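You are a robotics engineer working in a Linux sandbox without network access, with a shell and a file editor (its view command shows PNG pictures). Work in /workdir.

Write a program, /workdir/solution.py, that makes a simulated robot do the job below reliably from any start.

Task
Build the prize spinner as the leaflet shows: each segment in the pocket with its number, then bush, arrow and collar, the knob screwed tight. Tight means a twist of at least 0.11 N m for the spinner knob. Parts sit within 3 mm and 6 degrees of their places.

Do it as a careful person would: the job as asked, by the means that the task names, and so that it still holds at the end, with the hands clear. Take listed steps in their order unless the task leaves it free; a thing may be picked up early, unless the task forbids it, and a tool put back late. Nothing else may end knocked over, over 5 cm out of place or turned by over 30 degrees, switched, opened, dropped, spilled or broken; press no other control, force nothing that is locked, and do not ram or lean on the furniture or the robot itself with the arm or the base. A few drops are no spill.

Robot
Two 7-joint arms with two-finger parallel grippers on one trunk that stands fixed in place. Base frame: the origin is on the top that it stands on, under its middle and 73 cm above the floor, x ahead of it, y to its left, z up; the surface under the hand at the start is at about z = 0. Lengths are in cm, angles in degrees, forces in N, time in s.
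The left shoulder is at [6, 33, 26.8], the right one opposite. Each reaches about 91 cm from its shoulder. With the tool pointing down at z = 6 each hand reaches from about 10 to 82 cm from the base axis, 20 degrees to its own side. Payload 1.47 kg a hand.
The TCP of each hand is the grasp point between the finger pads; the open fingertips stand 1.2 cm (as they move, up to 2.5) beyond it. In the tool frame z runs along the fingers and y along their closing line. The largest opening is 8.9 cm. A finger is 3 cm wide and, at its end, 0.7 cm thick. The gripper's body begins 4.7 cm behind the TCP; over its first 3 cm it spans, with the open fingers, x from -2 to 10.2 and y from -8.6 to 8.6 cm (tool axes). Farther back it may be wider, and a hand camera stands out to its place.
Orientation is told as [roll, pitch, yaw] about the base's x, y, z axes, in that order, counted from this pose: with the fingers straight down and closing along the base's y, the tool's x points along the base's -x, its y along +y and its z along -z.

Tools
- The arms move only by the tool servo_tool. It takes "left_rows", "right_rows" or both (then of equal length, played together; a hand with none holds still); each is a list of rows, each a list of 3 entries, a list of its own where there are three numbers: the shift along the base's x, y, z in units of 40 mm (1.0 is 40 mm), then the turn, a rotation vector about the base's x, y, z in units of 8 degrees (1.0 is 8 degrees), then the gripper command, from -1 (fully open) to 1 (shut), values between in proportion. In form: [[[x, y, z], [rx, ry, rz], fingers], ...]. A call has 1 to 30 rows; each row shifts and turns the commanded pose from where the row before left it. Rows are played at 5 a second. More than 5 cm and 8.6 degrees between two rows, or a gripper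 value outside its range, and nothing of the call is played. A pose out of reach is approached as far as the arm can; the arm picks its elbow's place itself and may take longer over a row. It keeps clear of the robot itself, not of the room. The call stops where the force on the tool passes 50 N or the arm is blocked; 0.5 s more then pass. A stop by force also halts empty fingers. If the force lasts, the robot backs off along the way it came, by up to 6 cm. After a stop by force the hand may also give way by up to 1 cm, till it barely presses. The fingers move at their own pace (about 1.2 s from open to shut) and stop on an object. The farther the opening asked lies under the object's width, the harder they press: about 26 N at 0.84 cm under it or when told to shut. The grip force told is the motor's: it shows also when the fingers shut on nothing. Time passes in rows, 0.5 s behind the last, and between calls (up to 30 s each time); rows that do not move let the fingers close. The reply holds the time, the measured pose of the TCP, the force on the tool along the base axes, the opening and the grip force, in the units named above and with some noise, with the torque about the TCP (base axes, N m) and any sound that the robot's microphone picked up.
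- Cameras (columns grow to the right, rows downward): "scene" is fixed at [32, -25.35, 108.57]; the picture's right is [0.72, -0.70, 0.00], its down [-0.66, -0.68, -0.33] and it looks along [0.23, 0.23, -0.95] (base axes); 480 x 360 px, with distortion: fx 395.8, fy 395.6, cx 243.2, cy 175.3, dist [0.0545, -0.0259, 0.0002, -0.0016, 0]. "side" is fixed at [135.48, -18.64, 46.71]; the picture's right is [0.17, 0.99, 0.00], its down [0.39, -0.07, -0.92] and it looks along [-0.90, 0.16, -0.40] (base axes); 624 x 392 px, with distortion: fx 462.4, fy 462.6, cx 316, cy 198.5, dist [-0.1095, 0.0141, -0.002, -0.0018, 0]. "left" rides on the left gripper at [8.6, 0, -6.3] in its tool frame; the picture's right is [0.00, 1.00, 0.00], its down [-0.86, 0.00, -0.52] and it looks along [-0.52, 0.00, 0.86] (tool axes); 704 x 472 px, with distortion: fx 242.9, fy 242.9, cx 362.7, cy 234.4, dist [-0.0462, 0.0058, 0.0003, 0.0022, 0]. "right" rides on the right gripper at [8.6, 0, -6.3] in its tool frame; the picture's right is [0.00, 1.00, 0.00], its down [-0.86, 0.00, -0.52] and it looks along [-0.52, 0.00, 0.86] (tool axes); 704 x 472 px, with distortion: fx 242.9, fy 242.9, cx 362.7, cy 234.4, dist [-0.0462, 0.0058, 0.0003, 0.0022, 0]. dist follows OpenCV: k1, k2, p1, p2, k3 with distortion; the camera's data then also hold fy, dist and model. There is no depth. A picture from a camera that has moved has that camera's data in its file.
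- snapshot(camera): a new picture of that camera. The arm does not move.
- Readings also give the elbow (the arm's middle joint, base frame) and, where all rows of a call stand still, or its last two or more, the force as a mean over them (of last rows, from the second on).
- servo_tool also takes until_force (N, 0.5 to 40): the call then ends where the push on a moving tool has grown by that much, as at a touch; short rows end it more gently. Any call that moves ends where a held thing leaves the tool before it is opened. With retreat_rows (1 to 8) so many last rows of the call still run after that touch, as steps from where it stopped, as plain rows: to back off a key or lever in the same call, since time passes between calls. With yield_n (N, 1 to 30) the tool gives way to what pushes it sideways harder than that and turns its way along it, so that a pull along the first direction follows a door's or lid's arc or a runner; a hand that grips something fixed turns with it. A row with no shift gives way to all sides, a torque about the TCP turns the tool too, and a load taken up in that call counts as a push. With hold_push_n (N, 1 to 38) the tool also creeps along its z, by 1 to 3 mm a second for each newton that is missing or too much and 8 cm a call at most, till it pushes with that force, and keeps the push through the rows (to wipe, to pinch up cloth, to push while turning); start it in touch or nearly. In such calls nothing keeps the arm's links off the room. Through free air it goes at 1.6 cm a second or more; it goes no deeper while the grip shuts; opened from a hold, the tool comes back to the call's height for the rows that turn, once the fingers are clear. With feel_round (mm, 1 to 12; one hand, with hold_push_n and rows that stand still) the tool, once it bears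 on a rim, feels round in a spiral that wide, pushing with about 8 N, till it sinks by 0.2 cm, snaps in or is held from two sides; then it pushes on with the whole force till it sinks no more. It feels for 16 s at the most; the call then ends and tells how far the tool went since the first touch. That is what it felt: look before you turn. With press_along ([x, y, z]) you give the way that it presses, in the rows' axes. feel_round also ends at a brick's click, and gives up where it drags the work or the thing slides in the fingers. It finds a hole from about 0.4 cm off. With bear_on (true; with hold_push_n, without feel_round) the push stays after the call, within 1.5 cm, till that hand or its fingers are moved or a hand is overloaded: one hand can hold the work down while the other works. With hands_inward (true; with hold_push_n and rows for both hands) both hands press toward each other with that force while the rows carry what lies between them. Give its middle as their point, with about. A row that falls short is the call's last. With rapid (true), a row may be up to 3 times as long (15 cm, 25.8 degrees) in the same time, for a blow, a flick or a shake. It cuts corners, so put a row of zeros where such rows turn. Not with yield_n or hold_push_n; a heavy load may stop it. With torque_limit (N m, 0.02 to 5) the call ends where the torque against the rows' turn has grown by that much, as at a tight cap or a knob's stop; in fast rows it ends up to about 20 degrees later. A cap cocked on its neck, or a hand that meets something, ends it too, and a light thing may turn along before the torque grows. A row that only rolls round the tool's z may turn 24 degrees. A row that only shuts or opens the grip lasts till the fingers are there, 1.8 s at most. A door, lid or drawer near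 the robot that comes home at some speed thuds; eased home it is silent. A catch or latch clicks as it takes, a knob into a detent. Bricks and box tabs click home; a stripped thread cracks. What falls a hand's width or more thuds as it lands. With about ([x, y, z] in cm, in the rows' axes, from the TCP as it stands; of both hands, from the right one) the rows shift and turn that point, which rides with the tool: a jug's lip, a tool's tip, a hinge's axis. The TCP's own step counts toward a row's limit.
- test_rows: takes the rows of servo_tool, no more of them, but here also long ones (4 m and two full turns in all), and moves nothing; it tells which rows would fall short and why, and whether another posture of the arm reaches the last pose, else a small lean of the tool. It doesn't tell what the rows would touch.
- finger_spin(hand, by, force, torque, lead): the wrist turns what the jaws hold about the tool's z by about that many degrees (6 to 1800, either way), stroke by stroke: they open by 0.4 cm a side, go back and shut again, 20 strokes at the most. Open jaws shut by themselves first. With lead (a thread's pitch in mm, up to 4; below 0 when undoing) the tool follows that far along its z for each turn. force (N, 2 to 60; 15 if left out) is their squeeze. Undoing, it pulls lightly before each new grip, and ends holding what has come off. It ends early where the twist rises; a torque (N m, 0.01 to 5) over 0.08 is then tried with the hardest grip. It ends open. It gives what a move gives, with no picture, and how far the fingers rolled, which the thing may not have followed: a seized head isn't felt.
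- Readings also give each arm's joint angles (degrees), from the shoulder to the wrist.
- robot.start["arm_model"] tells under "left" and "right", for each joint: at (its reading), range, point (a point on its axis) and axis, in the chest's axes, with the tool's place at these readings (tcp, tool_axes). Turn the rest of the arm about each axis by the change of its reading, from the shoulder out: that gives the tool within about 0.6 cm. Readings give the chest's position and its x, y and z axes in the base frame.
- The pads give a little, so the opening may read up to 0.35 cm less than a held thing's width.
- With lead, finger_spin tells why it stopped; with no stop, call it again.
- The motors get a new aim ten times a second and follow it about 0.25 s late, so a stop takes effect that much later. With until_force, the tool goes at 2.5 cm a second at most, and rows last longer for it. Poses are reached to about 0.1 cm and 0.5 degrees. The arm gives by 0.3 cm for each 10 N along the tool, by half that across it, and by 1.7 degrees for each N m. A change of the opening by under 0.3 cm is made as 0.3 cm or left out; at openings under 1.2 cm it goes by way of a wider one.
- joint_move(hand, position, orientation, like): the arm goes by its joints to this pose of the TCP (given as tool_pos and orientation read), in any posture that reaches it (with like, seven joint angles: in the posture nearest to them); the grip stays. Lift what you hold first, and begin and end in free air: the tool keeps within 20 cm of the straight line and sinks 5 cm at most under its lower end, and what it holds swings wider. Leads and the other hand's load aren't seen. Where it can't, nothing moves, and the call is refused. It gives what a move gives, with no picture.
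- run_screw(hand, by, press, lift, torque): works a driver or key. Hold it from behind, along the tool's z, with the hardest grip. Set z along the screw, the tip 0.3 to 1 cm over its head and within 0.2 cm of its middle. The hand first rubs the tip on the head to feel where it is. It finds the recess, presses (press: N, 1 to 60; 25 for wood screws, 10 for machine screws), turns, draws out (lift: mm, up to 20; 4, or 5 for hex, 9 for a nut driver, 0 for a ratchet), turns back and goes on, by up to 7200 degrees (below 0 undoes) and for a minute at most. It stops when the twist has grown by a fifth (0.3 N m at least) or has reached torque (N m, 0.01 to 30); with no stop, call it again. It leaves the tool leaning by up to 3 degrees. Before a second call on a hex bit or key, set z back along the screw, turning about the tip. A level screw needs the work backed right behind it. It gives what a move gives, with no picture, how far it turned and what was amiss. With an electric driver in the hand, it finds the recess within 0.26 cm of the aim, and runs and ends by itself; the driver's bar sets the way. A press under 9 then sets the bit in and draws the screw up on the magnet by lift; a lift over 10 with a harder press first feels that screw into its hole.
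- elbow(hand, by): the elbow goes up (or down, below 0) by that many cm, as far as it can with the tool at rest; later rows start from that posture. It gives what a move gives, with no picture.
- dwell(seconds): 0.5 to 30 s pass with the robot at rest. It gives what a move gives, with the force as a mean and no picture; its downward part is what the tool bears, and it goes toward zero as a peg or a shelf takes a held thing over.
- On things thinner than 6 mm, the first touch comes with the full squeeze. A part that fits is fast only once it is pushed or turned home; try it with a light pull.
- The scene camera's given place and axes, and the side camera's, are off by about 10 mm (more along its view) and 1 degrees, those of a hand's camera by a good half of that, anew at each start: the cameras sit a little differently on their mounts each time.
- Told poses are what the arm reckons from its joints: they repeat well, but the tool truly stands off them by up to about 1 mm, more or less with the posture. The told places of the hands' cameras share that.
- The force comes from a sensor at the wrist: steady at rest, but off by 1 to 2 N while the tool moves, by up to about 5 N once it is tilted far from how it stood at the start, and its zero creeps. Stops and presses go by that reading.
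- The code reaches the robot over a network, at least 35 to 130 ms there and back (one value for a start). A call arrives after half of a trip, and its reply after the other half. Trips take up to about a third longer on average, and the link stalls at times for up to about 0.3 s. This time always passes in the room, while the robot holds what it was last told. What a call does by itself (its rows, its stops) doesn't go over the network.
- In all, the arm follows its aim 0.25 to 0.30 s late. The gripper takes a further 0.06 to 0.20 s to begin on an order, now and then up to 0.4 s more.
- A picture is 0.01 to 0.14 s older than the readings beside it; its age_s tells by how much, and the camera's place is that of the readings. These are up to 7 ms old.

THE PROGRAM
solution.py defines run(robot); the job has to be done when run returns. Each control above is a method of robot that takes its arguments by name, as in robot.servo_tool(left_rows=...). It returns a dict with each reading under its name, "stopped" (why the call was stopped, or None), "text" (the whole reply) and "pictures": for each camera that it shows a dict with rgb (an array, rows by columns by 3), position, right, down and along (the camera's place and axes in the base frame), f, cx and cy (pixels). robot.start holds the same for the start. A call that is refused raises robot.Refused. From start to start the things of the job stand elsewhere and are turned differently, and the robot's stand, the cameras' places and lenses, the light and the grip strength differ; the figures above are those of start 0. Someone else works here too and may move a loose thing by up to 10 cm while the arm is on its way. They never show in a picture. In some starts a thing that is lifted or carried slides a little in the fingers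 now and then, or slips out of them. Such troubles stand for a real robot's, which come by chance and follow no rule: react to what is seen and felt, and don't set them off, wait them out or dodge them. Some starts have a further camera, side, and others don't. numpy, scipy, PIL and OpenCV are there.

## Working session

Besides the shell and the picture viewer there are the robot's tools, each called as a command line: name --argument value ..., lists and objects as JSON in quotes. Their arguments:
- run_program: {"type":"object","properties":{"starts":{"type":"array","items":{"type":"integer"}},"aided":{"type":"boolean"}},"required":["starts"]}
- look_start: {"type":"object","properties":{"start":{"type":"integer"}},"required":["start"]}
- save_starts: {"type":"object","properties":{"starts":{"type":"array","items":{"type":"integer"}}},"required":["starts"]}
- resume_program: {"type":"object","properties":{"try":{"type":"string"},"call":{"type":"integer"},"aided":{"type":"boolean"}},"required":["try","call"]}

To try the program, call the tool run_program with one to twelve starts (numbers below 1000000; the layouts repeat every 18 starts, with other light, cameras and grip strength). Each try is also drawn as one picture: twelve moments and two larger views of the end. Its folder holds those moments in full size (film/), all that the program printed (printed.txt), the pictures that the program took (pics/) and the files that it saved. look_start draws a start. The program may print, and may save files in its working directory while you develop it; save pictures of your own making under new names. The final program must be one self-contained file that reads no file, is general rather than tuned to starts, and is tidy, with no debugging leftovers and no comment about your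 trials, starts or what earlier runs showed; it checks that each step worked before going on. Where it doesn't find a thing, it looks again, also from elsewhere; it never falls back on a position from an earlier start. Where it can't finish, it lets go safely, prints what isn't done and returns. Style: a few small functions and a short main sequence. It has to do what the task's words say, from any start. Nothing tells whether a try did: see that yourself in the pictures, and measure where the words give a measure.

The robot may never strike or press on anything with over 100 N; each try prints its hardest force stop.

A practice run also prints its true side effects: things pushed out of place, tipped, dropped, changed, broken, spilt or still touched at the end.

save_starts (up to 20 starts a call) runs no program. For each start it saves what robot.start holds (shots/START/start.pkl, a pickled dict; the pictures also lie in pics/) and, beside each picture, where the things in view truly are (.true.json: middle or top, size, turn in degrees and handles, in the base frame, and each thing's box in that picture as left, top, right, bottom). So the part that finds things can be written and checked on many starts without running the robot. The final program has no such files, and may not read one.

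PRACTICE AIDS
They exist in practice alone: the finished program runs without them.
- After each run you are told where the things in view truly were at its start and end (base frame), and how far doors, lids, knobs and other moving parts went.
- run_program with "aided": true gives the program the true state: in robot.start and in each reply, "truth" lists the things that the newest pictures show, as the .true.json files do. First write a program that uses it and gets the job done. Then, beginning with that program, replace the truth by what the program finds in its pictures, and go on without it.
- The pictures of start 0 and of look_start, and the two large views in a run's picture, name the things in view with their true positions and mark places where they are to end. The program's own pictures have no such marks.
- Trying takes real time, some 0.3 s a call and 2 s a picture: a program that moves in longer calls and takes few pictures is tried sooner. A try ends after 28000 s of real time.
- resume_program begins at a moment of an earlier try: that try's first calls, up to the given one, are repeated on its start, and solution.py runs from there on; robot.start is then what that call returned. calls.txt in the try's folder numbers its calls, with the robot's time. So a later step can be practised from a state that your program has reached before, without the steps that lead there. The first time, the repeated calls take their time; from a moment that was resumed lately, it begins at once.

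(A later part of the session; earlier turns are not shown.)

```bash
cd /workdir; cat src/c_vision.py src/d_arm.py
```

```text
# ---------------------------------------------------------------- seeing

class View:
    """A picture of a hand's camera, with what the fingers hide masked out."""

    def __init__(self, picture, lens, gains, width):
        self.rgb = picture["rgb"].astype(np.float32) * np.float32(gains)
        self.matrix = np.array([[picture["f"], 0, picture["cx"]], [0, picture.get("fy", picture["f"]), picture["cy"]],
                                [0, 0, 1]])
        self.dist = np.array(picture.get("dist", np.zeros(5)), float)
        self.told = shift(*picture["position"])
        self.told[:3, :3] = Rotation.from_matrix(
            np.array([picture["right"], picture["down"], picture["along"]]).T).as_matrix()
        self.tool = self.told @ inverse(CAMERA)
        self.width = width
        self.likenesses = {}
        self.mount(lens)

    def mount(self, lens):
        """Applies the correction of the camera's place on the hand."""
        self.camera = self.told @ lens
        self.hidden = np.ones(self.rgb.shape[:2], np.uint8)
        self.hidden[3:-3, 3:-3] = 0
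        self.hide(self.tool, finger_pieces(self.width) + [lattice([-2.7, 2.7], [-5, 5], [-4.4, -5])])

    def hide(self, pose, pieces):
        """Masks out what lies behind some convex pieces."""
        mask = np.zeros_like(self.hidden)
        for piece in pieces:
            dense = (piece[:, None] + piece[None]).reshape(-1, 3) / 2
            cv2.fillConvexPoly(mask, cv2.convexHull(self.project(carry(pose, dense)).astype(np.int32)), 1)
        self.hidden |= cv2.dilate(mask, np.ones((7, 7), np.uint8))

    def flat(self, points, camera=None):
        camera = self.camera if camera is None else camera
        local = (points - camera[:3, 3]) @ camera[:3, :3]
        return local[..., :2] / np.maximum(local[..., 2:], 0.3)

    def project(self, points, camera=None):
        x, y = np.moveaxis(self.flat(points, camera), -1, 0)
        k1, k2, p1, p2, k3 = self.dist
        r2 = np.minimum(x * x + y * y, 5)
        scale = 1 + r2 * (k1 + r2 * (k2 + r2 * k3))
        bent = np.stack([x * scale + 2 * p1 * x * y + p2 * (r2 + 2 * x * x),
                         y * scale + 2 * p2 * x * y + p1 * (r2 + 2 * y * y)], -1)
        return bent * self.matrix.diagonal()[:2] + self.matrix[:2, 2]

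    def ray(self, pixel):
        flat = cv2.undistortPoints(np.array(pixel, float).reshape(1, 1, 2), self.matrix, self.dist).ravel()
        return self.camera[:3, :3] @ np.append(flat, 1)

    def sees(self, points):
        return sample(self.hidden, self.project(points), 1) == 0

    def likeness(self, colour):
        if colour not in self.likenesses:
            self.likenesses[colour] = colour(self.rgb)
        return self.likenesses[colour]


def sample(image, pixels, outside=0):
    grid = np.float32(pixels).reshape(len(pixels), -1, 2)
    values = cv2.remap(image, grid, None, cv2.INTER_LINEAR, borderValue=(outside,) * 4)
    return values.reshape(pixels.shape[:-1] + image.shape[2:])


def silhouette(view, pose, pieces, covers=()):
    """Points and tangents, in the part's frame, along the outline that convex pieces show in a view."""
    camera = inverse(pose) @ view.camera
    hulls = []
    for piece in list(pieces) + list(covers):
        flat = view.flat(piece, camera) * view.matrix[0, 0]
        order = cv2.convexHull(np.float32(flat), returnPoints=False).ravel()
        hulls.append((piece[order], flat[order], np.roll(flat[order], -1, 0) - flat[order]))
    points, tangents = [], []
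    for index, (corners, _, sides) in enumerate(hulls[:len(pieces)]):
        run = np.r_[0, np.cumsum(np.linalg.norm(sides, axis=1))]
        side, part = np.divmod(np.interp(np.arange(1, run[-1], max(2.5, run[-1] / 120)), run, np.arange(len(run))), 1)
        tangent = (np.roll(corners, -1, 0) - corners)[side.astype(int)]
        point = corners[side.astype(int)] + part[:, None] * tangent
        flat = view.flat(point, camera) * view.matrix[0, 0]
        free = np.ones(len(point), bool)
        for _, starts, others in hulls[:index] + hulls[index + 1:]:
            outward = others[:, ::-1] * [1, -1] / (np.linalg.norm(others, axis=1)[:, None] + 1e-9)
            free &= (flat @ outward.T - (starts * outward).sum(1)).max(1) > 1.5
        points.append(point[free])
        tangents.append(tangent[free])
    return np.vstack(points), np.vstack(tangents)


def edge_strength(view, lines, along, colour):
    """How sharply the picture changes, and the colour ends, at each step of some search lines."""
    def across(image):
        return sum(sample(image, lines + side * along[:, None]) for side in (-1, 0, 1)) / 3

    rgb = across(view.rgb)
    change = np.linalg.norm(gaussian_filter1d(rgb, 1.3, axis=1, order=1), axis=2)
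    fall = -gaussian_filter1d(across(view.likeness(colour)), 1.8, axis=1, order=1) if colour else change / 2
    strength = np.sqrt(change * np.maximum(fall, 0)) / (rgb.mean((1, 2))[:, None] + 40) * 200
    return np.where(sample(view.hidden, lines, 1) > 0, 0, strength)


def find_edges(view, pose, reach, points, tangents, colour, top=None):
    """For each model point in sight: the point, the edge pixel found across it, its normal and its strength.

    Where the points lie at the foot of a wall, the wall's top may be what shows instead.
    """
    world = carry(pose, points)
    keep = view.sees(world) if len(points) else []
    if not np.any(keep):
        return np.zeros((0, 3)), np.zeros((0, 2)), np.zeros((0, 2)), np.zeros(0)
    points, pixels = points[keep], view.project(world[keep])
    along = view.project(carry(pose, points + 0.01 * tangents[keep])) - pixels
    along /= np.linalg.norm(along, axis=1)[:, None] + 1e-12
    normals = along[:, ::-1] * [1, -1]
    steps = np.arange(-reach - 2, reach + 2.1, 0.5)
    lines = steps[:, None] * normals[:, None]
    strength = edge_strength(view, pixels[:, None] + lines, along, colour)
    if top:
        upper = edge_strength(view, view.project(carry(pose, prism(points[:, :2], top)))[:, None] + lines, along, colour)
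        strength = 0.8 * np.maximum(strength, upper) + 0.5 * np.minimum(strength, upper)
    best = (strength * np.exp(-0.5 * (steps / reach) ** 2))[:, 4:-4].argmax(1) + 4
    before, peak, after = (strength[np.arange(len(best)), best + k] for k in (-1, 0, 1))
    offsets = steps[best] + np.clip(0.25 * (before - after) / np.minimum(before - 2 * peak + after, -1e-6), -0.5, 0.5)
    return points, pixels + offsets[:, None] * normals, normals, peak


def fit(thing, views, pose, reaches, freedom=ANYWHERE, lens=None):
    """Pulls a thing's edges onto those in the views; freedom says how far each coordinate may plausibly move.

    Gives the pose and the share of its visible edges that were found. With lens, the views' mount is refined too.
    """
    spread = np.r_[freedom, [] if lens is None else [1, 1, 1, 1, 1, 1]]
    state, support = np.zeros(len(spread)), 0.0

    def placed(state):
        return shift(*pose[:3, 3]) @ nudge(state[:6]) @ shift(*-pose[:3, 3]) @ pose

    def misses(state):
        at, extra = placed(state), None if lens is None else lens @ nudge(state[6:])
        return np.concatenate([((view.project(carry(at, points), None if lens is None else view.told @ extra)
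                                 - pixels) * normals).sum(1) for view, points, pixels, normals, _ in found])

    for reach in reaches:
        at = placed(state)
        found = [(view, *find_edges(view, at, reach, *edge)) for view in views for edge in thing.edges(view, at)]
        trust = np.clip(np.concatenate([entry[4] for entry in found]) / 2 - 0.5, 0, 1)
        if trust.sum() < 8:
            return at, 0.0
        miss = misses(state)
        slope = np.array([(misses(state + 1e-3 * unit) - miss) / 1e-3 for unit in np.eye(len(state))]).T
        step = np.zeros(len(state))
        for _ in range(4):
            weighted = slope.T * trust / (1 + ((miss + slope @ step) / (reach / 4)) ** 2)
            step = -np.linalg.solve(weighted @ slope + np.diag(spread ** -2.0), weighted @ miss + state / spread ** 2)
        state = state + step
        support = np.mean(trust * np.exp(-0.5 * (miss + slope @ step) ** 2 / 0.8 ** 2))
        if lens is not None:
            for view in views:
                view.mount(lens @ nudge(state[6:]))
    return placed(state), support


def footprint(part, rest, cell):
    """Match filter for a part at rest seen from above: its outline against a band around it."""
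    half = int((part.reach + 1.6) / cell)
    mask = np.zeros((2 * half + 1,) * 2, np.uint8)
    for piece in part.pieces:
        corners = (carry(rest, piece - part.middle)[:, :2] / cell + half) * 16
        cv2.fillConvexPoly(mask, cv2.convexHull(corners.astype(np.int32)), 1, shift=4)
    band = (np.abs(cv2.distanceTransform(1 - mask, cv2.DIST_L2, 5) * cell - 0.7) < 0.4).astype(np.uint8)
    if part.bore and lean(rest) < 1:
        cv2.circle(mask, (half, half), int(part.bore / cell), 0, -1)
    return np.float32(mask / mask.sum() - band / band.sum())


def candidates(part, views, centre, span, height, allowed, count):
    """The likeliest spots for a part in a square about centre, each as poses in which it may rest there."""
    cell = 0.2
    xs, ys = (np.arange(-half, half, cell) + at for half, at in zip(span, centre))
    plane = lattice(xs, ys, [height]).reshape(len(ys), len(xs), 3)
    total, weight = np.zeros((2,) + plane.shape[:2], np.float32)
    for view in views:
        pixels = view.project(plane)
        share = (sample(view.hidden, pixels, 1) == 0) / ((plane - view.camera[:3, 3]) ** 2).sum(-1)
        total += share * sample(view.likeness(part.colour), pixels)
        weight += share
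    picture = np.where(weight > 0, total / (weight + 1e-12), np.median(total[weight > 0] / weight[weight > 0]))
    matches = np.array([cv2.filter2D(picture, -1, footprint(part, rest, cell)) for rest in part.rests])
    best, spots = matches.max(0) * allowed(plane), []
    while len(spots) < count and best.max() > 8:
        row, column = np.unravel_index(best.argmax(), best.shape)
        order = np.argsort(-matches[:, row, column])[:2] if part.radius < 1 or part is ARROW else range(len(matches))
        spots.append([shift(*plane[row, column]) @ part.rests[k] @ shift(*-part.middle) for k in order])
        best[np.linalg.norm(plane - plane[row, column], axis=-1) < 2.5] = 0
    return spots


def best_fit(thing, views, guesses, reaches=(12, 7, 4), freedom=ANYWHERE):
    fits = sorted((fit(thing, views, guess, reaches, freedom) for guess in guesses), key=lambda found: -found[1])
    return max((fit(thing, views, pose, (4, 3, 2, 2), freedom) for pose, _ in fits[:3]), key=lambda found: found[1])


def spot_base(view):
    """The base's pose and its support: the place from its white rim, the turn from its ribs and the tab at pocket 5."""
    plane = lattice(np.arange(10, 90, 0.25), np.arange(-35, 35, 0.25), [RIM_TOP]).reshape(280, 320, 3)
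    picture = sample(view.likeness(white), view.project(plane)) * view.sees(plane)
    radius = np.hypot(*np.mgrid[-56:57, -56:57]) / 4
    ring, beside = np.abs(radius - 11.6) < 0.45, np.abs(np.abs(radius - 11.6) - 1.5) < 0.5
    match = cv2.filter2D(np.float32(picture), -1, ring / ring.sum() - beside / beside.sum())
    centre = shift(*plane[np.unravel_index(match.argmax(), match.shape)][:2], BOARD_TOP)
    pose, support = best_fit(BASE, [view], centre @ np.array(spun(9)[:5]), (8, 5, 3), np.array([3, 3, 1, 1, 1, 10]))
    tab = lattice(np.linspace(-1.4, 1.4, 7), [-12.4, -12.7, -13, -13.3], [RIM_TOP - BOARD_TOP])
    ways = pose @ np.array(spun(45))
    shades = np.where(view.sees(carry(ways, tab)), sample(view.likeness(white), view.project(carry(ways, tab))), 255)
    return ways[shades.reshape(8, 4, 7).min(1).mean(1).argmin()], support


# ---------------------------------------------------------------- the hand and the room it needs

DOWN = turn(y=180)
CAMERA = shift(8.61, 0, -6.3) @ turn(y=-31.15) @ turn(z=90)
OPEN = 8.9
POSTS = [cylinder(5.5, 60), cylinder(7, 35) + [6, 33, 0], cylinder(7, 35) + [6, -33, 0]]
HAND_BODY = np.vstack([lattice([-2.6, 0, 2.6], [-5, -2.5, 0, 2.5, 5], [-4.5]),
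                       lattice([-3.7, 3.7], [-5.2, 0, 5.2], [-10, -15]),
                       lattice([-5.7], [-1.9, 0, 1.9], [-7.4, -9.4, -11.4]),
                       lattice([7.5, 10.3], [-1.6, 0, 1.6], [-5.6]),
                       lattice([11.3], [-1.6, 1.6], [-8.2])])


def fingertip(width):
    """How far the fingertips stand beyond the TCP at this opening."""
    return np.interp(width, [0, 1.3, 3, 4, 6, OPEN], [2.45, 2.53, 2.49, 2.4, 2.11, 1.21])


def finger_pieces(width):
    """Pad, back and knuckle of each finger as convex pieces in the tool frame."""
    gap, tip = width / 2, fingertip(width)
    across = np.linspace(-1.5, 1.5, 7)
    one = [lattice(across, [gap, gap + 0.7], tip - np.linspace(0, 4.2, 7)),
           lattice(across, [gap + 0.7, gap + 1.3], tip - np.linspace(1.6, 4.6, 4)),
           np.vstack([lattice([-1.5, 1.5], [gap, gap + 2], [tip - 4]),
                      lattice([-1.5, 1.5], [0, 5.3 + 0.4 * width], [-5])])]
    return one + [piece * [1, -1, 1] for piece in one]


class Ground:
    """Height map of all that the hand has to stay above."""
    CELLS, CORNER, SIZE = 8, np.array([-20, -70]), (140, 140)

    def __init__(self):
        self.heights = np.zeros(np.multiply(self.SIZE, self.CELLS), np.float32)
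        self.wide = None

    def add(self, points):
        """Raises the map to the top of a convex piece, sloping as its highest points do."""
        cells = np.round((points[:, :2] - self.CORNER) * self.CELLS).astype(np.int32)
        low = np.maximum(cells.min(0) - 2, 0)
        window = self.heights[low[1]:max(cells[:, 1].max() + 3, 0), low[0]:max(cells[:, 0].max() + 3, 0)]
        if window.size:
            patch = np.zeros_like(window)
            cv2.fillConvexPoly(patch, cv2.convexHull(cells - low.astype(np.int32)), float(points[:, 2].max()))
            np.maximum(window, cv2.dilate(patch, np.ones((3, 3), np.uint8)), out=window)
        self.wide = None

    def under(self, points, wide=False):
        """Height of the map under each point; wide keeps 1.5 cm off to the sides, too."""
        if wide and self.wide is None:
            self.wide = cv2.dilate(self.heights, np.ones((3 * self.CELLS + 1,) * 2, np.uint8))
        cells = np.clip(np.round((points[..., :2] - self.CORNER) * self.CELLS).astype(int), 0, len(self.heights) - 1)
        return (self.wide if wide else self.heights)[cells[..., 1], cells[..., 0]]

    def gap(self, points, wide=False):
        """Least height of each set of points over the map."""
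        return (points[..., 2] - self.under(points, wide)).min(-1)


class Arm:
    """One arm: its readings, its kinematics and its moves."""

    def __init__(self, robot, side):
        self.robot, self.side, self.sign = robot, side, 1 if side == "left" else -1
        model, chest = robot.start["arm_model"][side], np.array(robot.start["chest position"])
        self.at, self.axes = np.array(model["at"]), np.array(model["axis"])
        self.points = np.array(model["point"]) + chest
        self.tool = shift(*(model["tcp"] + chest))
        self.tool[:3, :3] = np.array(model["tool_axes"]).T
        self.lens, self.gains, self.bias = np.eye(4), np.ones(3), np.zeros(3)
        self.home = shift(28, 33 * self.sign, 40) @ turn(z=130 * self.sign) @ DOWN
        self.opening, self.part, self.hold, self.missed = OPEN, None, None, []
        self.read(robot.start)

    def read(self, reply):
        self.reply = reply; self.force = np.array(reply[self.side + '_ft_force']); self.torque = np.array(reply[self.side + '_torque'])  # DEV
        angles = Rotation.from_euler("xyz", reply[self.side + "_orientation"], degrees=True)
        self.pose = shift(*reply[self.side + "_tool_pos"] + self.bias) @ turn(*angles.as_rotvec(degrees=True)) @ DOWN
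        self.joints = np.array(reply[self.side + "_joint angles"])
        self.width = reply[self.side + "_width"]
        return reply

    def order(self, control, **arguments):
        """Calls a control that moves the arm; gives the reason if it was stopped."""
        try:
            return self.read(getattr(self.robot, control)(**arguments))["stopped"]
        except self.robot.Refused as refusal:
            return f"refused: {refusal}"

    def forward(self, joints):
        """Tool poses, joint points and joint axes for a stack of postures."""
        link = np.tile(np.eye(4), (len(joints), 1, 1))
        points, axes = [], []
        for point, axis, angles in zip(self.points, self.axes, (joints - self.at).T):
            points.append(link[:, :3, :3] @ point + link[:, :3, 3])
            axes.append(link[:, :3, :3] @ axis)
            step = np.tile(np.eye(4), (len(joints), 1, 1))
            step[:, :3, :3] = Rotation.from_rotvec(np.outer(angles, axis), degrees=True).as_matrix()
            step[:, :3, 3] = point - step[:, :3, :3] @ point
            link = link @ step
        return link @ self.tool, np.stack(points, 1), np.stack(axes, 1)

    def solve(self, poses):
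        """Elbow-up postures for a stack of poses, and how far each stays from the joints' ends."""
        reach = poses[:, :3, 3] - 20 * poses[:, :3, 2] - self.points[0]
        joints = np.tile([0.0, 20, 0, 100, 0, 50, 0], (len(poses), 1))
        joints[:, 0] = np.degrees(np.arctan2(reach[:, 1], reach[:, 0])) * np.sign(self.axes[0, 2])
        now, _, axes = self.forward(joints)
        joints[:, 6] = (turn_between(now, poses) * axes[:, 6]).sum(1)
        free = [0, 1, 3, 4, 5, 6]
        for _ in range(16):
            now, points, axes = self.forward(joints)
            miss = np.c_[poses[:, :3, 3] - now[:, :3, 3], 30 * np.radians(turn_between(now, poses))]
            slope = np.concatenate([np.cross(axes, now[:, None, :3, 3] - points), 30 * axes], 2)[:, free]
            step = np.degrees(np.linalg.solve(slope @ slope.transpose(0, 2, 1) + np.eye(6), slope @ miss[..., None]))
            joints[:, free] += step[..., 0] * np.minimum(1, 25 / (np.abs(step).max(1) + 1e-9))
        joints[:, 6] = wrapped(joints[:, 6])
        low, high = [-150, -100, -1, 34, -130, 8, -162], [150, 100, 1, 176, 130, 165, 162]
        slack = np.minimum(joints - low, high - joints)[:, free].min(1)
        return joints, np.where(np.linalg.norm(miss, axis=1) < 0.1, slack, -90)

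    def unwinding(self, pose):
        """The turn about the vertical that brings the wrist of a hand pointing down to the middle of its range."""
        return turn(z=-self.sign * self.solve(pose[None])[0][0, 6])

    def room(self, poses, joints, ground):
        """How far the hand's body and the arm stay over the ground and off the robot's middle post."""
        points = self.forward(joints)[1]
        links = np.concatenate([np.linspace(points[:, 3], points[:, 4], 5, axis=1),
                                carry(poses, lattice([0], [0], [-17, -24]))], 1)
        skin = (links[:, :, None] + np.vstack([cylinder(5, -3, sides=6), [[0, 0, -5.5]]])).reshape(len(poses), -1, 3)
        body = carry(poses, HAND_BODY)
        return np.minimum.reduce([ground.gap(np.concatenate([body, skin], 1), wide=True),
                                  np.linalg.norm(links[..., :2], axis=2).min(1) / 2 - 6.5,
                                  np.linalg.norm(body[..., :2], axis=2).min(1) / 2 - 3.5])

    def cost(self, poses, ground, width):
        """How awkward each pose is; infinite where it is out of reach or something is in the way."""
        fingers = ground.gap(carry(poses, np.vstack(finger_pieces(width))))
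        fits = (fingers > 0.04) & (ground.gap(carry(poses, HAND_BODY), wide=True) > 0.4)
        cost = np.full(len(poses), np.inf)
        if fits.any():
            joints, slack = self.solve(poses[fits])
            room = self.room(poses[fits], joints, ground)
            strain = 20 / (np.maximum(slack, 0) + 4) + 3 / np.maximum(room, 0.1) + np.abs(joints[:, 6]) / 300
            cost[fits] = np.where((slack > 0) & (room > 0.4), strain, np.inf)
        across = np.maximum(-self.sign * poses[:, 1, 3] - 0.25 * poses[:, 0, 3] + 6, 0)
        return cost + across / 5 + sum(5 * (distance(poses, missed) < 8) for missed in self.missed)

    def send(self, steps, **options):
        """Plays steps (shift, rotation vector); gives the reason if the call was stopped."""
        fingers = float(np.clip(1 - 2 * self.opening / OPEN, -1, 1))
        rows = [[(np.array(move) / 4).tolist(), (np.array(spin) / 8).tolist(), fingers] for move, spin in steps]
        for first in range(0, len(rows), 30):
            stopped = self.order("servo_tool", **{self.side + "_rows": rows[first:first + 30]}, **options)
            if stopped:
                break
        return stopped

    def step(self, move, spin=(0, 0, 0), stride=2.0, rest=0, **options):
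        """Shifts and turns the hand evenly, then stands still for some rows."""
        count = int(max(np.linalg.norm(move) / stride, np.linalg.norm(spin) / 7)) + 1
        still = [(np.zeros(3), np.zeros(3))] * rest
        return self.send([(np.divide(move, count), np.divide(spin, count))] * count + still, **options)

    def go(self, goal, share=1.0, **options):
        """Goes straight to a pose nearby, or a share of the way."""
        return self.step(share * (goal[:3, 3] - self.pose[:3, 3]), share * turn_between(self.pose, goal), **options)

    def clears(self, poses, ground, load):
        low = np.vstack(finger_pieces(self.width) + list(load))
        return min(ground.gap(carry(poses, low), wide=True).min(),
                   ground.gap(carry(poses, HAND_BODY), wide=True).min()) > 0.8

    def travel(self, goal, ground, load=()):
        """Goes to a pose over the lowest way that clears the ground; load: held pieces in the tool frame."""
        for height in np.arange(min(self.pose[2, 3], goal[2, 3]), 46):
            up, over = (shift(z=max(0, height - pose[2, 3])) @ pose for pose in (self.pose, goal))
            first, last = self.solve(np.array([up, over]))[0]
            first[6] = self.joints[6] + wrapped(first[6] - self.joints[6])
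            if self.clears(np.vstack([self.forward(np.linspace(first, last, 40))[0], between(up, over, 40)]), ground, load):
                break
        stopped = apart(self.pose, up) > 0.1 and self.go(up)
        if not stopped and (apart(up, over) > 12 or np.abs(last - first).max() > 25):
            angles = Rotation.from_matrix((over @ inverse(DOWN))[:3, :3]).as_euler("xyz", degrees=True)
            with suppress(self.robot.Refused):
                stopped = self.read(self.robot.joint_move(hand=self.side, position=over[:3, 3].tolist(),
                                                          orientation=angles.tolist(), like=last.tolist()))["stopped"]
        if not stopped and distance(self.pose, over) > 1 and apart(over, goal) > 0.1:
            stopped = self.go(over)
        if stopped or self.go(goal, rest=2) or apart(self.pose, goal) > 0.6:
            note('MISSED', goal[:3, 3], heading(goal), self.pose[:3, 3], self.joints, stopped)
            self.missed += [] if self.part else [goal]
            raise Trouble(f"the {self.side} hand did not get to its place")

    def look(self):
        """Takes a picture; from then on the hand's place is counted as its camera tells it."""
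        view = View(self.robot.snapshot(camera=self.side)["pictures"][self.side], self.lens, self.gains, self.width)
        self.bias, self.pose = self.bias + view.tool[:3, 3] - self.pose[:3, 3], view.tool
        return view

    def grip(self, opening):
        self.opening = opening
        self.send([(np.zeros(3), np.zeros(3))])
```

```bash
cd /workdir; cat src/e_bench.py
```

```text
# ---------------------------------------------------------------- finding things

class Bench:
    """The two arms and what is known of the things on the table."""

    def __init__(self, robot):
        self.arms = [Arm(robot, "right"), Arm(robot, "left")]
        self.active = self.arms[0]
        self.base = self.board = None
        self.places, self.overview = {}, []

    def ground(self, without=None):
        ground = Ground()
        things = {BOARD: self.board, BASE: self.base, **self.places}
        for piece in POSTS + [carry(pose, piece) for thing, pose in things.items()
                              if pose is not None and thing is not without for piece in thing.solids]:
            ground.add(piece)
        return ground

    def move_base(self, pose):
        """Notes where the base, which stands loose, is now; what is on it has gone along."""
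        pose = shift(*pose[:2, 3], BOARD_TOP) @ turn(z=heading(pose))
        for part, place in self.places.items():
            if apart(place, seat(self.base, part)) < 0.4:
                self.places[part] = pose @ inverse(self.base) @ place
        self.base = pose

    def park(self, arm):
        if apart(arm.pose, arm.home) > 1:
            arm.travel(arm.home, self.ground())

    def bring(self, arm, pose):
        """Takes an empty hand to a pose, with the other one out of the way."""
        if arm is not self.active:
            self.park(self.active)
            self.active = arm
        arm.travel(pose, self.ground())

    def views_from(self, arm, poses):
        if arm.opening < OPEN:
            arm.grip(OPEN)
        views = []
        for pose in poses:
            self.bring(arm, pose)
            views.append(arm.look())
        return views

    def views_of(self, target, away, offsets):
        """Pictures of a point from the handiest direction, one for each offset of the hand."""
        turns = [(tilt, turn(z=yaw) @ turn(y=tilt) @ DOWN) for tilt in (0, 15, 30) for yaw in range(0, 360, 15)]
        aim = CAMERA[:3, 3] + CAMERA[:3, :3] @ [0, -0.24, 0.97] * away
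        poses = np.array([[shift(*target) @ way @ shift(*offset - aim) for offset in offsets] for _, way in turns])
        ground, choices = self.ground(), []
        for arm in self.arms:
            costs = arm.cost(poses.reshape(-1, 4, 4), ground, OPEN).reshape(len(poses), -1).max(1)
            costs += [tilt / 15 for tilt, _ in turns] + distance(poses[:, 0], arm.pose) / 80
            choices.append((costs.min(), arm, poses[costs.argmin()]))
        cost, arm, chosen = min(choices, key=lambda choice: choice[0])
        if np.isinf(cost):
            raise Unreachable("no hand can look there")
        return self.views_from(arm, chosen)


def find_base(bench):
    arm = bench.arms[0]
    for x, y in (48, -3), (40, -10), (56, -10), (48, 6):
        view, = bench.views_from(arm, [shift(x, y, 33) @ turn(z=90) @ turn(y=15) @ DOWN])
        pose, support = spot_base(view)
        note('find_base', support, pose[:3, 3], heading(pose))
        if support > 0.6:
            return bench.move_base(pose)
    raise Trouble("the base is not to be seen")


def measure_base(bench, views):
    """The base's pose as these views show it; it stands loose on the board."""
    pose, support = fit(BASE, views, bench.base, (14, 8, 5, 3, 2, 2), np.array([1, 1, 0.3, 0.3, 0.3, 2]))
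    note('   base', support, pose[:3, 3], turn_between(np.eye(4), pose))
    if support < 0.35:
        raise Trouble("the base is not where it was")
    bench.move_base(pose)
    return pose


def calibrate(bench, arm):
    """Learns from views round the base how the hand's camera really sits, and its colour cast from the grey board."""
    poses = np.array([bench.base @ shift(x=aside) @ turn(z=yaw) @ shift(3, 0, 12) @ turn(y=10) @ DOWN
                      for yaw, aside in ((90, 6), (180, 0), (270, -6), (0, 0), (90, -6))])
    poses = poses[np.isfinite(arm.cost(poses, bench.ground(), OPEN))]
    views = bench.views_from(arm, poses[np.argsort(arm.solve(poses)[0][:, 6])])
    base, support = fit(BASE, views, bench.base, (24, 16, 12, 8, 6, 4, 3, 2, 2), LEVEL, arm.lens)
    if support < 0.5:
        raise Trouble(f"the {arm.side} camera does not show the base clearly")
    bench.base, arm.lens = base, inverse(views[0].told) @ views[0].camera
    ring = carry(base, cylinder(14.2, 0, sides=90))
    cast = np.median(np.vstack([sample(view.rgb, view.project(ring))[view.sees(ring)] for view in views]), 0)
    arm.gains = arm.gains * cast.mean() / cast


def survey(bench, away=30):
    """Takes new pictures of the whole board and its surroundings."""
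    targets = carry(bench.board, np.array([[24, 8, 0], [-24, 9, 0], [-24, -10, 0], [24, -10, 0]]))
    bench.overview = [bench.views_of(target, away, np.zeros((1, 3)))[0] for target in targets]
    bench.board = fit(BOARD, bench.overview, bench.board, (12, 8, 4, 2), LEVEL)[0]


def spots(bench, part, views, centre, span, count, raised=False):
    """Where a part may lie: on free board or table or, if raised, on top of other things."""
    ground = bench.ground(without=part)

    def allowed(plane):
        heights = ground.under(plane)
        return ((heights > BOARD_TOP + 0.1) == raised) & (heights < 9)

    return candidates(part, views, centre[:2], span, 3.6 if raised else 1.4, allowed, count)


def take_stock(bench):
    """Notes where each part seems to lie, so that the hands keep clear of it."""
    for part in PARTS:
        found = [fit(part, bench.overview, spot[0], (4, 3, 2), np.array([1, 1, 0.3, 2, 2, 20]))
                 for spot in spots(bench, part, bench.overview, bench.board[:3, 3], (46, 28), 1 if part in SEGMENTS else 4)]
        if found:
            bench.places[part] = max(found, key=lambda entry: entry[1])[0]


def outward(board, poses):
    """How squarely the z of each pose points to the nearest edge of the board."""
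    local = inverse(board) @ poses
    normal = (local[..., :2, 3] / [34, 16]) ** 3
    return (normal * local[..., :2, 2]).sum(-1) / (np.linalg.norm(normal, axis=-1) + 1e-9)


def top_up(bench, part, pose):
    """Bush and collar look alike from both ends: the top is the higher one or, as they topple off the board, the outer."""
    if part.bore and part in ROUND and pose[2, 2] + 0.5 * outward(bench.board, pose) < 0:
        return pose @ shift(z=part.held[1]) @ turn(x=180)
    return pose


def levelled(part, views, pose):
    """The pose of a part that stands flat on the board or the table, refined with that knowledge."""
    for floor in BOARD_TOP, 0:
        if lean(pose) < (12 if part in ROUND else 3.5) and abs(pose[2, 3] - floor) < 0.25:
            return fit(part, views, shift(*pose[:2, 3], floor) @ turn(z=heading(pose)), (3, 2, 2), LEVEL)[0]
    return pose


def recognise(bench, part, views, guess):
    """The part's pose in close views: at the guess, else near it, else farther off or on top of something."""
    pose, support = best_fit(part, views, [guess])
    for span, count, raised in (3, 1, False), (16, 3, False), (12, 2, True):
        if support > (0.8 if span == 3 else 0.55):
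            break
        found = spots(bench, part, views, part.centre(guess), (span + part.reach,) * 2, count, raised)
        pose, support = max([(pose, support)] + [best_fit(part, views, spot) for spot in found],
                            key=lambda entry: entry[1])
    note('recognise', part.name, support, pose[:3, 3], lean(pose))
    return levelled(part, views, top_up(bench, part, pose)) if support > 0.55 else None


def inspect(bench, part, guess):
    """Looks closely at a guess and follows the part if it lies near by; notes its pose and gives the views."""
    offsets = np.array([[0, 4.5, 0], [4.5, 0, -1], [0, -4.5, 0]])[::2 if part in SEGMENTS else 1]
    for _ in range(3):
        views = bench.views_of(part.centre(guess), 15, offsets)
        if np.linalg.norm(guess[:2, 3] - bench.base[:2, 3]) < 0.6 and part is not KNOB:
            for view in views:
                view.hide(bench.base, [cylinder(0.35, guess[2, 3] + part.held[1] - BOARD_TOP, SPINDLE_TOP - BOARD_TOP)])
        pose = recognise(bench, part, views, guess)
        if pose is None:
            break
        bench.places[part] = pose
        bench.board = fit(BOARD, views, bench.board, (6, 3, 2), np.array([0.2, 0.2, 0.002, 0.01, 0.01, 0.1]))[0]
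        if np.linalg.norm(part.centre(pose) - part.centre(guess)) < 4:
            return views
        guess = pose
    return None


def guesses(bench, part):
    """Where to look for a part: where it was last, then wherever new pictures of the table suggest."""
    if part in bench.places:
        yield bench.places[part]
        del bench.places[part]
    for height in 30, 22:
        survey(bench, height)
        for raised in False, True:
            yield from (spot[0] for spot in spots(bench, part, bench.overview, bench.board[:3, 3], (46, 28), 3, raised))


def locate(bench, part):
    for guess in guesses(bench, part):
        with suppress(Unreachable):
            if views := inspect(bench, part, guess):
                return views
    raise Trouble(f"the {part.name} is not to be seen")
```

```bash
cd /workdir; cat src/f_skills.py src/g_main.py dev/z_debug.py
```

```text
# ---------------------------------------------------------------- choosing a grasp

TIGHT, PITCH = 0.15, 1.0


def pinches(part, tilt):
    """Hand poses in the part's frame at one tilt, closing along y, and how poor a grip each gives."""
    low, high = part.held
    tip = fingertip(2 * part.radius)
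    offsets = lattice(np.arange(-1.2, 1.3, 0.3), [0], np.arange(0.2, 1.0, 0.1))
    hands = shift(z=(low + high) / 2) @ turn(y=tilt) @ DOWN @ np.array([shift(x, 0, z - tip) for x, _, z in offsets])
    touched = carry(inverse(hands), lattice([0], [0], np.linspace(low, high, 17)))
    share = ((np.abs(touched[..., 0]) < 1.4) & (touched[..., 2] < tip - 0.1)).mean(1)
    faults = 2 * (1 - share) + 0.5 * np.abs(offsets[:, 0]) + max(tilt / 12, -tilt / 6)
    too_low = carry(leaning(part, tilt) @ hands, part.fingertips)[..., 2].min(1) < low + 0.15
    return hands, np.where((share * (high - low) < 0.55) | too_low, np.inf, faults)


def leaning(part, tilt):
    """How a part held at this tilt is left on the board: upright, leaning so that it rights itself, or on its side."""
    angle = tilt - np.clip(tilt, -20, 50) if part in ROUND else 0
    pose = turn(y=-angle if abs(angle) <= (40 if part is COLLAR else 30) else -90 * np.sign(angle))
    return shift(z=-carry(pose, np.vstack(part.pieces))[:, 2].min()) @ pose


def grasps(part, pose, ground, tilts):
    """The firmest free grasp for each direction: hand poses in the part's frame, their leanings and their faults."""
    found = []
    for tilt in tilts:
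        (hands, faults), left = pinches(part, tilt), leaning(part, tilt)
        for way in spun(180 if part is ARROW else 18):
            tries = pose @ way @ hands
            if lean(tries[0] @ DOWN) < 65:
                free = np.where(ground.gap(carry(tries, part.fingertips)) > 0.12, faults, np.inf)
                found.append((way @ hands[free.argmin()], left @ inverse(way), free.min() + lean(left) / 6))
    return [np.array(column) for column in zip(*found)]


def plan(bench, part, goals, tilts):
    """The arm, grasp and goal with which a part is best taken from where it lies to one of the goals."""
    pose, ground, opening = bench.places[part], bench.ground(without=part), part.opening
    hands, leanings, faults = grasps(part, pose, ground, tilts)
    best = np.inf, None
    for arm in bench.arms:
        costs = faults + distance(pose @ hands, arm.pose) / 80 + np.maximum(
            arm.cost(pose @ hands, ground, opening), arm.cost(pose @ hands @ shift(z=-4), ground, opening))
        order, goal = (index.ravel() for index in np.meshgrid(np.argsort(costs)[:max(12, 400 // len(goals))],
                                                              range(len(goals))))
        left = goals[goal] @ leanings[order] if part in ROUND else goals[goal]
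        starts, ends = pose @ hands[order], left @ hands[order]
        totals = costs[order] + arm.cost(shift(z=0.1) @ ends, ground, opening) + distance(starts, ends) / 80
        totals[(lean(left) > 60) & (outward(bench.board, left) < 0.7)] = np.inf
        if totals.min() < best[0]:
            best = totals.min(), (arm, hands[order[totals.argmin()]], left[totals.argmin()])
    STATE['cost'] = best[0]
    return best[1]


def free_spots(bench, part, count=4):
    """Upright poses on free stretches of the board, well inside its edge."""
    points = carry(bench.board, lattice(np.arange(-27, 28, 2), np.arange(-11, 12, 2), [0]))
    around = np.vstack([cylinder(radius, 0) for radius in np.arange(0.1, part.reach + 2.5, 0.8)])
    heights = bench.ground(without=part).under(points[:, None] + around)
    points = points[(np.abs(heights - BOARD_TOP) < 0.05).all(1)]
    here, chosen = bench.places[part][:3, 3], []
    for point in sorted(points, key=lambda point: np.linalg.norm(point - here) + 1.5 * abs(point[0] - 45)):
        if all(np.linalg.norm(point - other) > 7 for other in chosen):
            chosen.append(point)
    return np.array([shift(*point) @ way for point in chosen[:count] for way in spun(30)]).reshape(-1, 4, 4)


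# ---------------------------------------------------------------- handling

IN_HAND = np.array([0.1, 0.1, 0.1, 1, 1, 2])
SLIDES = [shift(x, 0, z + 1.7) @ turn(y=tilt) @ shift(z=-1.7) for x in (-0.3, 0, 0.3) for z in (0, 0.3, 0.6)
          for tilt in (-6, 0, 6)]


def firm(part):
    return np.array([1, 1, 1, 0.1, 0.1, 1]) if part in ROUND else 1


def holds(arm):
    return arm.part is not None and arm.width > 0.4


def pick(bench, arm, part, grasp):
    """Grips a part where it lies and notes how it sits in the hand."""
    arm.grip(part.opening)
    pose = bench.places[part]
    bench.bring(arm, pose @ grasp @ shift(z=-4))
    pose, support = fit(part, [arm.look()], pose, (10, 6, 4, 3, 2), np.array([0.5, 0.5, 0.02, 0.3, 0.3, 3]))
    note('pre', support, pose[:3, 3] - bench.places[part][:3, 3])
    if support < 0.45:
        raise Trouble(f"the {part.name} is no longer where it was")
    bench.places[part] = pose
    arm.go(pose @ grasp @ shift(z=-2.2))
    if arm.go(pose @ grasp, stride=0.4, until_force=4):
        if apart(arm.pose, pose @ grasp) > 0.35:
            raise Trouble(f"the fingers met something on their way to the {part.name}")
        arm.step([0, 0, 0.12])
    arm.grip(0)
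    if abs(arm.width - 2 * part.radius + 0.1) > 0.35:
        raise Trouble(f"the fingers missed the {part.name}")
    view = arm.look()
    pose, support = fit(part, [view], pose, (8, 5, 3, 2, 2), np.array([0.3, 0.3, 0.03, 1, 1, 6]) * firm(part))
    arm.part, arm.hold = part, inverse(view.tool) @ pose
    note('picked', arm.width, support, arm.hold[:3, 3], inverse(grasp)[:3, 3], turn_between(inverse(grasp), arm.hold), 'TRUE', in_tool(arm))


def bear(bench, arm, pose):
    """Carries the held part to a pose."""
    part = arm.part
    try:
        arm.travel(pose @ inverse(arm.hold), bench.ground(without=part), [carry(arm.hold, piece) for piece in part.solids])
    finally:
        bench.places[part] = arm.pose @ arm.hold
    if not holds(arm):
        raise Trouble(f"the {part.name} slipped out of the fingers")


def sight(arm, view):
    """The held part's pose: where it was in the fingers, unless it plainly has slid."""
    part, freedom = arm.part, IN_HAND * firm(arm.part)
    pose, support = fit(part, [view], view.tool @ arm.hold, (3, 2, 2), freedom)
    first = support  # DEV
    if support < 0.85:
        slid = best_fit(part, [view], [view.tool @ slide @ arm.hold for slide in SLIDES], (7, 4), freedom)
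        pose, support = slid if slid[1] > support + 0.05 else (pose, support)
    note('align', first, support, 'hold change', (inverse(view.tool) @ pose)[:3, 3] - arm.hold[:3, 3], turn_between(arm.hold, inverse(view.tool) @ pose), 'TRUE', in_tool(arm))
    if support < 0.35:
        raise Trouble(f"the {part.name} is not to be seen over its place")
    arm.hold = inverse(view.tool) @ pose
    return pose


def align(bench, arm, height):
    """Brings the held part over its seat by what the hand's camera shows of both; gives the hand's pose at the seat."""
    part = arm.part
    for _ in range(5):
        view = arm.look()
        pose = sight(arm, view)
        view.hide(pose, part.solids)
        target = seat(measure_base(bench, [view]), part)
        if part in ROUND:
            target = target @ turn(z=heading(inverse(target) @ pose))
        end = target @ inverse(arm.hold)
        note('   miss', target[:2, 3] - pose[:2, 3], turn_between(pose, target))
        if np.linalg.norm(target[:2, 3] - pose[:2, 3]) < 0.06 and np.abs(turn_between(pose, target)).max() < 0.8:
            break
        arm.go(shift(z=height) @ end, share=0.7, rest=2)
    return end


def lower(arm, end, force):
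    """Lowers the hand straight until it touches, at last slowly; gives how far above its expected end it stopped."""
    for stride, beyond in (0.2, 0), (0.06, 0.25):
        stopped = arm.step([0, 0, min(end[2, 3] - arm.pose[2, 3] - beyond, 0)], stride=stride, until_force=force)
        note('lower', arm.pose[2, 3] - end[2, 3], arm.force, arm.torque, bool(stopped))
    return arm.pose[2, 3] - end[2, 3]


def release(bench, arm):
    """Opens a little and draws the hand back."""
    if holds(arm):
        bench.places[arm.part] = arm.pose @ arm.hold
    if arm.opening == 0:
        arm.grip(arm.width + 1.4)
    arm.part = None
    arm.step(-2.5 * arm.pose[:3, 2] + [0, 0, 1.5], rest=2)


def set_down(bench, arm, goal):
    bear(bench, arm, shift(z=1) @ goal)
    lower(arm, goal @ inverse(arm.hold), 3)
    release(bench, arm)


def let_go(bench):
    """Leaves both hands empty; what one still holds is put down on the board."""
    for arm in bench.arms:
        if holds(arm):
            goals = free_spots(bench, arm.part)
            ends = goals @ inverse(arm.hold)
            costs = arm.cost(shift(z=0.1) @ ends, bench.ground(without=arm.part), arm.width) + distance(ends, arm.pose) / 80
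            set_down(bench, arm, goals[costs.argmin()])
        elif arm.opening < OPEN:
            release(bench, arm)


def put_in(bench, arm, goal):
    """Lowers the held part into its pocket, down the spindle or, the knob, onto the thread."""
    part = arm.part
    height = 1.1 if part in SEGMENTS else SPINDLE_TOP + 0.5 - goal[2, 3]
    entered, force = (0.27, 5) if part in SEGMENTS else (0.85, 4) if part is KNOB else (height - 1.2, 8)
    if part is KNOB:
        goal = goal @ arm.unwinding(goal @ inverse(arm.hold))
    bear(bench, arm, shift(z=height) @ goal)
    for _ in range(3):
        end = align(bench, arm, height)
        gap = lower(arm, end, force)
        arm.look()  # DEV
        if part.bore and 0.4 < gap < entered:
            stopped = arm.step([0, 0, 0], rest=2, hold_push_n=5, feel_round=2, press_along=[0, 0, -1])
            note('FEEL', stopped, arm.pose[:3, 3] - end[:3, 3], arm.reply['text'][-330:].replace('\n', '; '))
        if gap < entered:
            return
        arm.go(shift(z=height) @ end, rest=2)
    raise Trouble(f"the {part.name} does not go into its place")


def seated(bench, part, views):
    """Whether the part, as just located in these views, is in its place."""
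    pose = bench.places[part]
    if apart(pose, seat(bench.base, part)) > 1:
        return False
    target = seat(measure_base(bench, views), part)
    note('seated', (inverse(target) @ pose)[:3, 3], turn_between(target, pose))
    turned = 0 if part in ROUND else np.linalg.norm(turn_between(target, pose))
    return np.linalg.norm(part.centre(target) - part.centre(pose)) < 0.25 and turned < 4.5


def way_for(bench, part):
    """A plan straight to the part's seat or, where there is none, to a spot where a hand can take it well."""
    if part not in ROUND:
        way = plan(bench, part, seat(bench.base, part)[None], range(-20, 41, 10))
    else:
        way = lean(bench.places[part]) < 1 and plan(bench, part, seat(bench.base, part) @ np.array(spun(18)), [0])
    if way:
        return True, way
    way = plan(bench, part, free_spots(bench, part), range(-170, 181, 10) if part in ROUND else range(-40, 61, 10))
    if not way:
        raise Trouble(f"no hand can get at the {part.name}")
    return False, way


def take_to_seat(bench, part):
    """Fetches a part and fits it, or first only sets it down in a handier place."""
    direct, (arm, grasp, goal) = way_for(bench, part)
    note('plan', part.name, arm.side, bool(direct), 'tilt', round(lean(grasp @ DOWN)), grasp[:3, 3], goal[:3, 3], lean(goal))
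    pick(bench, arm, part, grasp)
    if not direct:
        return set_down(bench, arm, goal)
    put_in(bench, arm, goal)
    if part is KNOB:
        screw(arm, 360)
    release(bench, arm)


def screw(arm, angle):
    """Turns the knob by an angle at most; says whether the twist rose to the tight one."""
    stopped = arm.order("finger_spin", hand=arm.side, by=angle, force=15, torque=TIGHT, lead=PITCH * np.sign(angle))
    arm.part, arm.opening = None, arm.width
    note('screw', arm.reply['text'][arm.reply['text'].find('fingers rolled'):].replace('\n', '; '), arm.pose[:3, 3], arm.joints, brief('spinner knob'), brief('prize spinner base'), brief('spinner arrow'))
    return "twist" in (stopped or "")


def tighten(bench):
    """Takes the knob on the spindle squarely from above and screws it down; says whether it ended tight."""
    arm, knob = bench.active, bench.places[KNOB]
    hand = shift(*bench.base[:2, 3], knob[2, 3] + 0.3 + fingertip(2 * KNOB.radius)) @ turn(z=heading(knob)) @ DOWN
    hand = hand @ inverse(arm.unwinding(hand))
    arm.grip(KNOB.opening)
    bench.bring(arm, shift(z=2.5) @ hand)
    hand[:2, 3] = carry(measure_base(bench, [arm.look()]), np.array([[0, 0, SPINDLE_TOP - BOARD_TOP]]))[0, :2]
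    arm.go(shift(z=2.5) @ hand, share=0.7, rest=2)
    if arm.go(hand, stride=0.4, until_force=4, rest=2):
        raise Trouble("the fingers met something on their way to the knob")
    tight = screw(arm, 1200) or screw(arm, 1200)
    release(bench, arm)
    return tight


def install(bench, part):
    """Works on a part until it is seen in its place and, the knob, has been felt tight."""
    tight, upset = part is not KNOB, False
    for _ in range(12):
        try:
            if upset:
                let_go(bench)
                find_base(bench)
                upset = False
            if seated(bench, part, locate(bench, part)) and tight:
                return
            offset = (inverse(seat(bench.base, part)) @ bench.places[part])[:3, 3]
            if part is KNOB and np.linalg.norm(offset[:2]) < 0.5 and abs(offset[2]) < 0.8:
                tight = tighten(bench)
            else:
                take_to_seat(bench, part)
        except Trouble as trouble:
            print(f"{trouble}; trying again")
            upset = True
    raise Trouble(f"the {part.name} is not in its place")


# ---------------------------------------------------------------- the job

def get_ready(bench):
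    for arm in bench.arms:
        bench.park(arm)
    find_base(bench)
    bench.board = bench.base @ shift(y=-1)
    for arm in bench.arms:
        calibrate(bench, arm)
    survey(bench)
    take_stock(bench)


def run(robot):
    bench, to_do = Bench(robot), list(PARTS)
    try:
        get_ready(bench)
        while to_do:
            install(bench, to_do[0])
            to_do.pop(0)
    except Trouble as trouble:
        print(f"Giving up, as {trouble}. Not done: {', '.join(part.name for part in to_do)}.")
    with suppress(Trouble):
        let_go(bench)
    for arm in bench.arms:
        with suppress(Trouble):
            bench.park(arm)
import pickle,time,traceback
np.set_printoptions(precision=2,suppress=True,linewidth=200)
LOG=open('log.txt','w'); SHOTS=[]; STATE={'clock':0,'truth':{},'calls':0}
def note(*a):
    LOG.write(' '.join([f"[{STATE['clock']:.0f}s #{STATE['calls']} p{len(SHOTS)}]"]+[str(round(float(x),2) if isinstance(x,(float,np.floating)) else x) for x in a])+'\n'); LOG.flush()
def brief(name):
    t=STATE['truth'].get(name); return t and (t['centre'],t['yaw'],t['tilt'])
def true_of(part):
    t=[v for k,v in STATE['truth'].items() if part.name.split()[0] in k.split() and 'spinner' in k]; return t[0] if t else None
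def in_tool(arm):
    t=true_of(arm.part); return t and (carry(inverse(arm.pose),np.array([t['centre']]))[0].round(1).tolist(),t['tilt'])
_stock=take_stock
def take_stock(bench):
    _stock(bench)
    for p in PARTS:
        t=true_of(p)
        if t and (p not in bench.places or np.linalg.norm(p.centre(bench.places[p])-t['centre'])>1.8): note('STOCK wrong',p.name,t['centre'],bench.places.get(p,np.eye(4))[:3,3])
class Spy:
    def __init__(s,robot): s.r=robot; s.start=robot.start; s.Refused=robot.Refused; s.take(robot.start)
    def take(s,r):
        STATE['clock']=r.get('clock',STATE['clock']); t=r.get('truth') or []
        for x in (t.get('things',t) if isinstance(t,dict) else t): STATE['truth'][x['name']]=x
    def __getattr__(s,n):
        def call(**k):
            STATE['calls']+=1; r=getattr(s.r,n)(**k); s.take(r)
            if r.get('stopped') and 'until_force' not in k: note('STOP',n,r['stopped'])
            for key in r:
                if 'sound' in key and r[key]: note('SOUND',n,r[key])
            if n=='snapshot': STATE['pic']=r['pictures'][k['camera']]
            return r
        return call
def print(*a): note('TROUBLE',*a)
_look=Arm.look
def look(self):
    v=_look(self); p=dict(STATE['pic']); p['rgb']=cv2.imencode('.png',p['rgb'])[1]
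    SHOTS.append(dict(pic=p,lens=self.lens,gains=self.gains,width=self.width,side=self.side,truth=dict(STATE['truth'])))
    if OFFS: note('off',self.side,self.pose[:3,3],round(heading(self.pose)),v.tool[:3,3]-self.pose[:3,3],turn_between(self.pose,v.tool))
    return v
OFFS=False
Arm.look=look
_run=run
def run(robot):
    try: _run(Spy(robot))
    except Exception: note(traceback.format_exc())
    finally: note('end',[(k.split()[0 if 'segment' in k else -1],*brief(k)) for k in STATE['truth'] if 'spinner' in k]); pickle.dump(SHOTS,open('shots.pkl','wb'))
```

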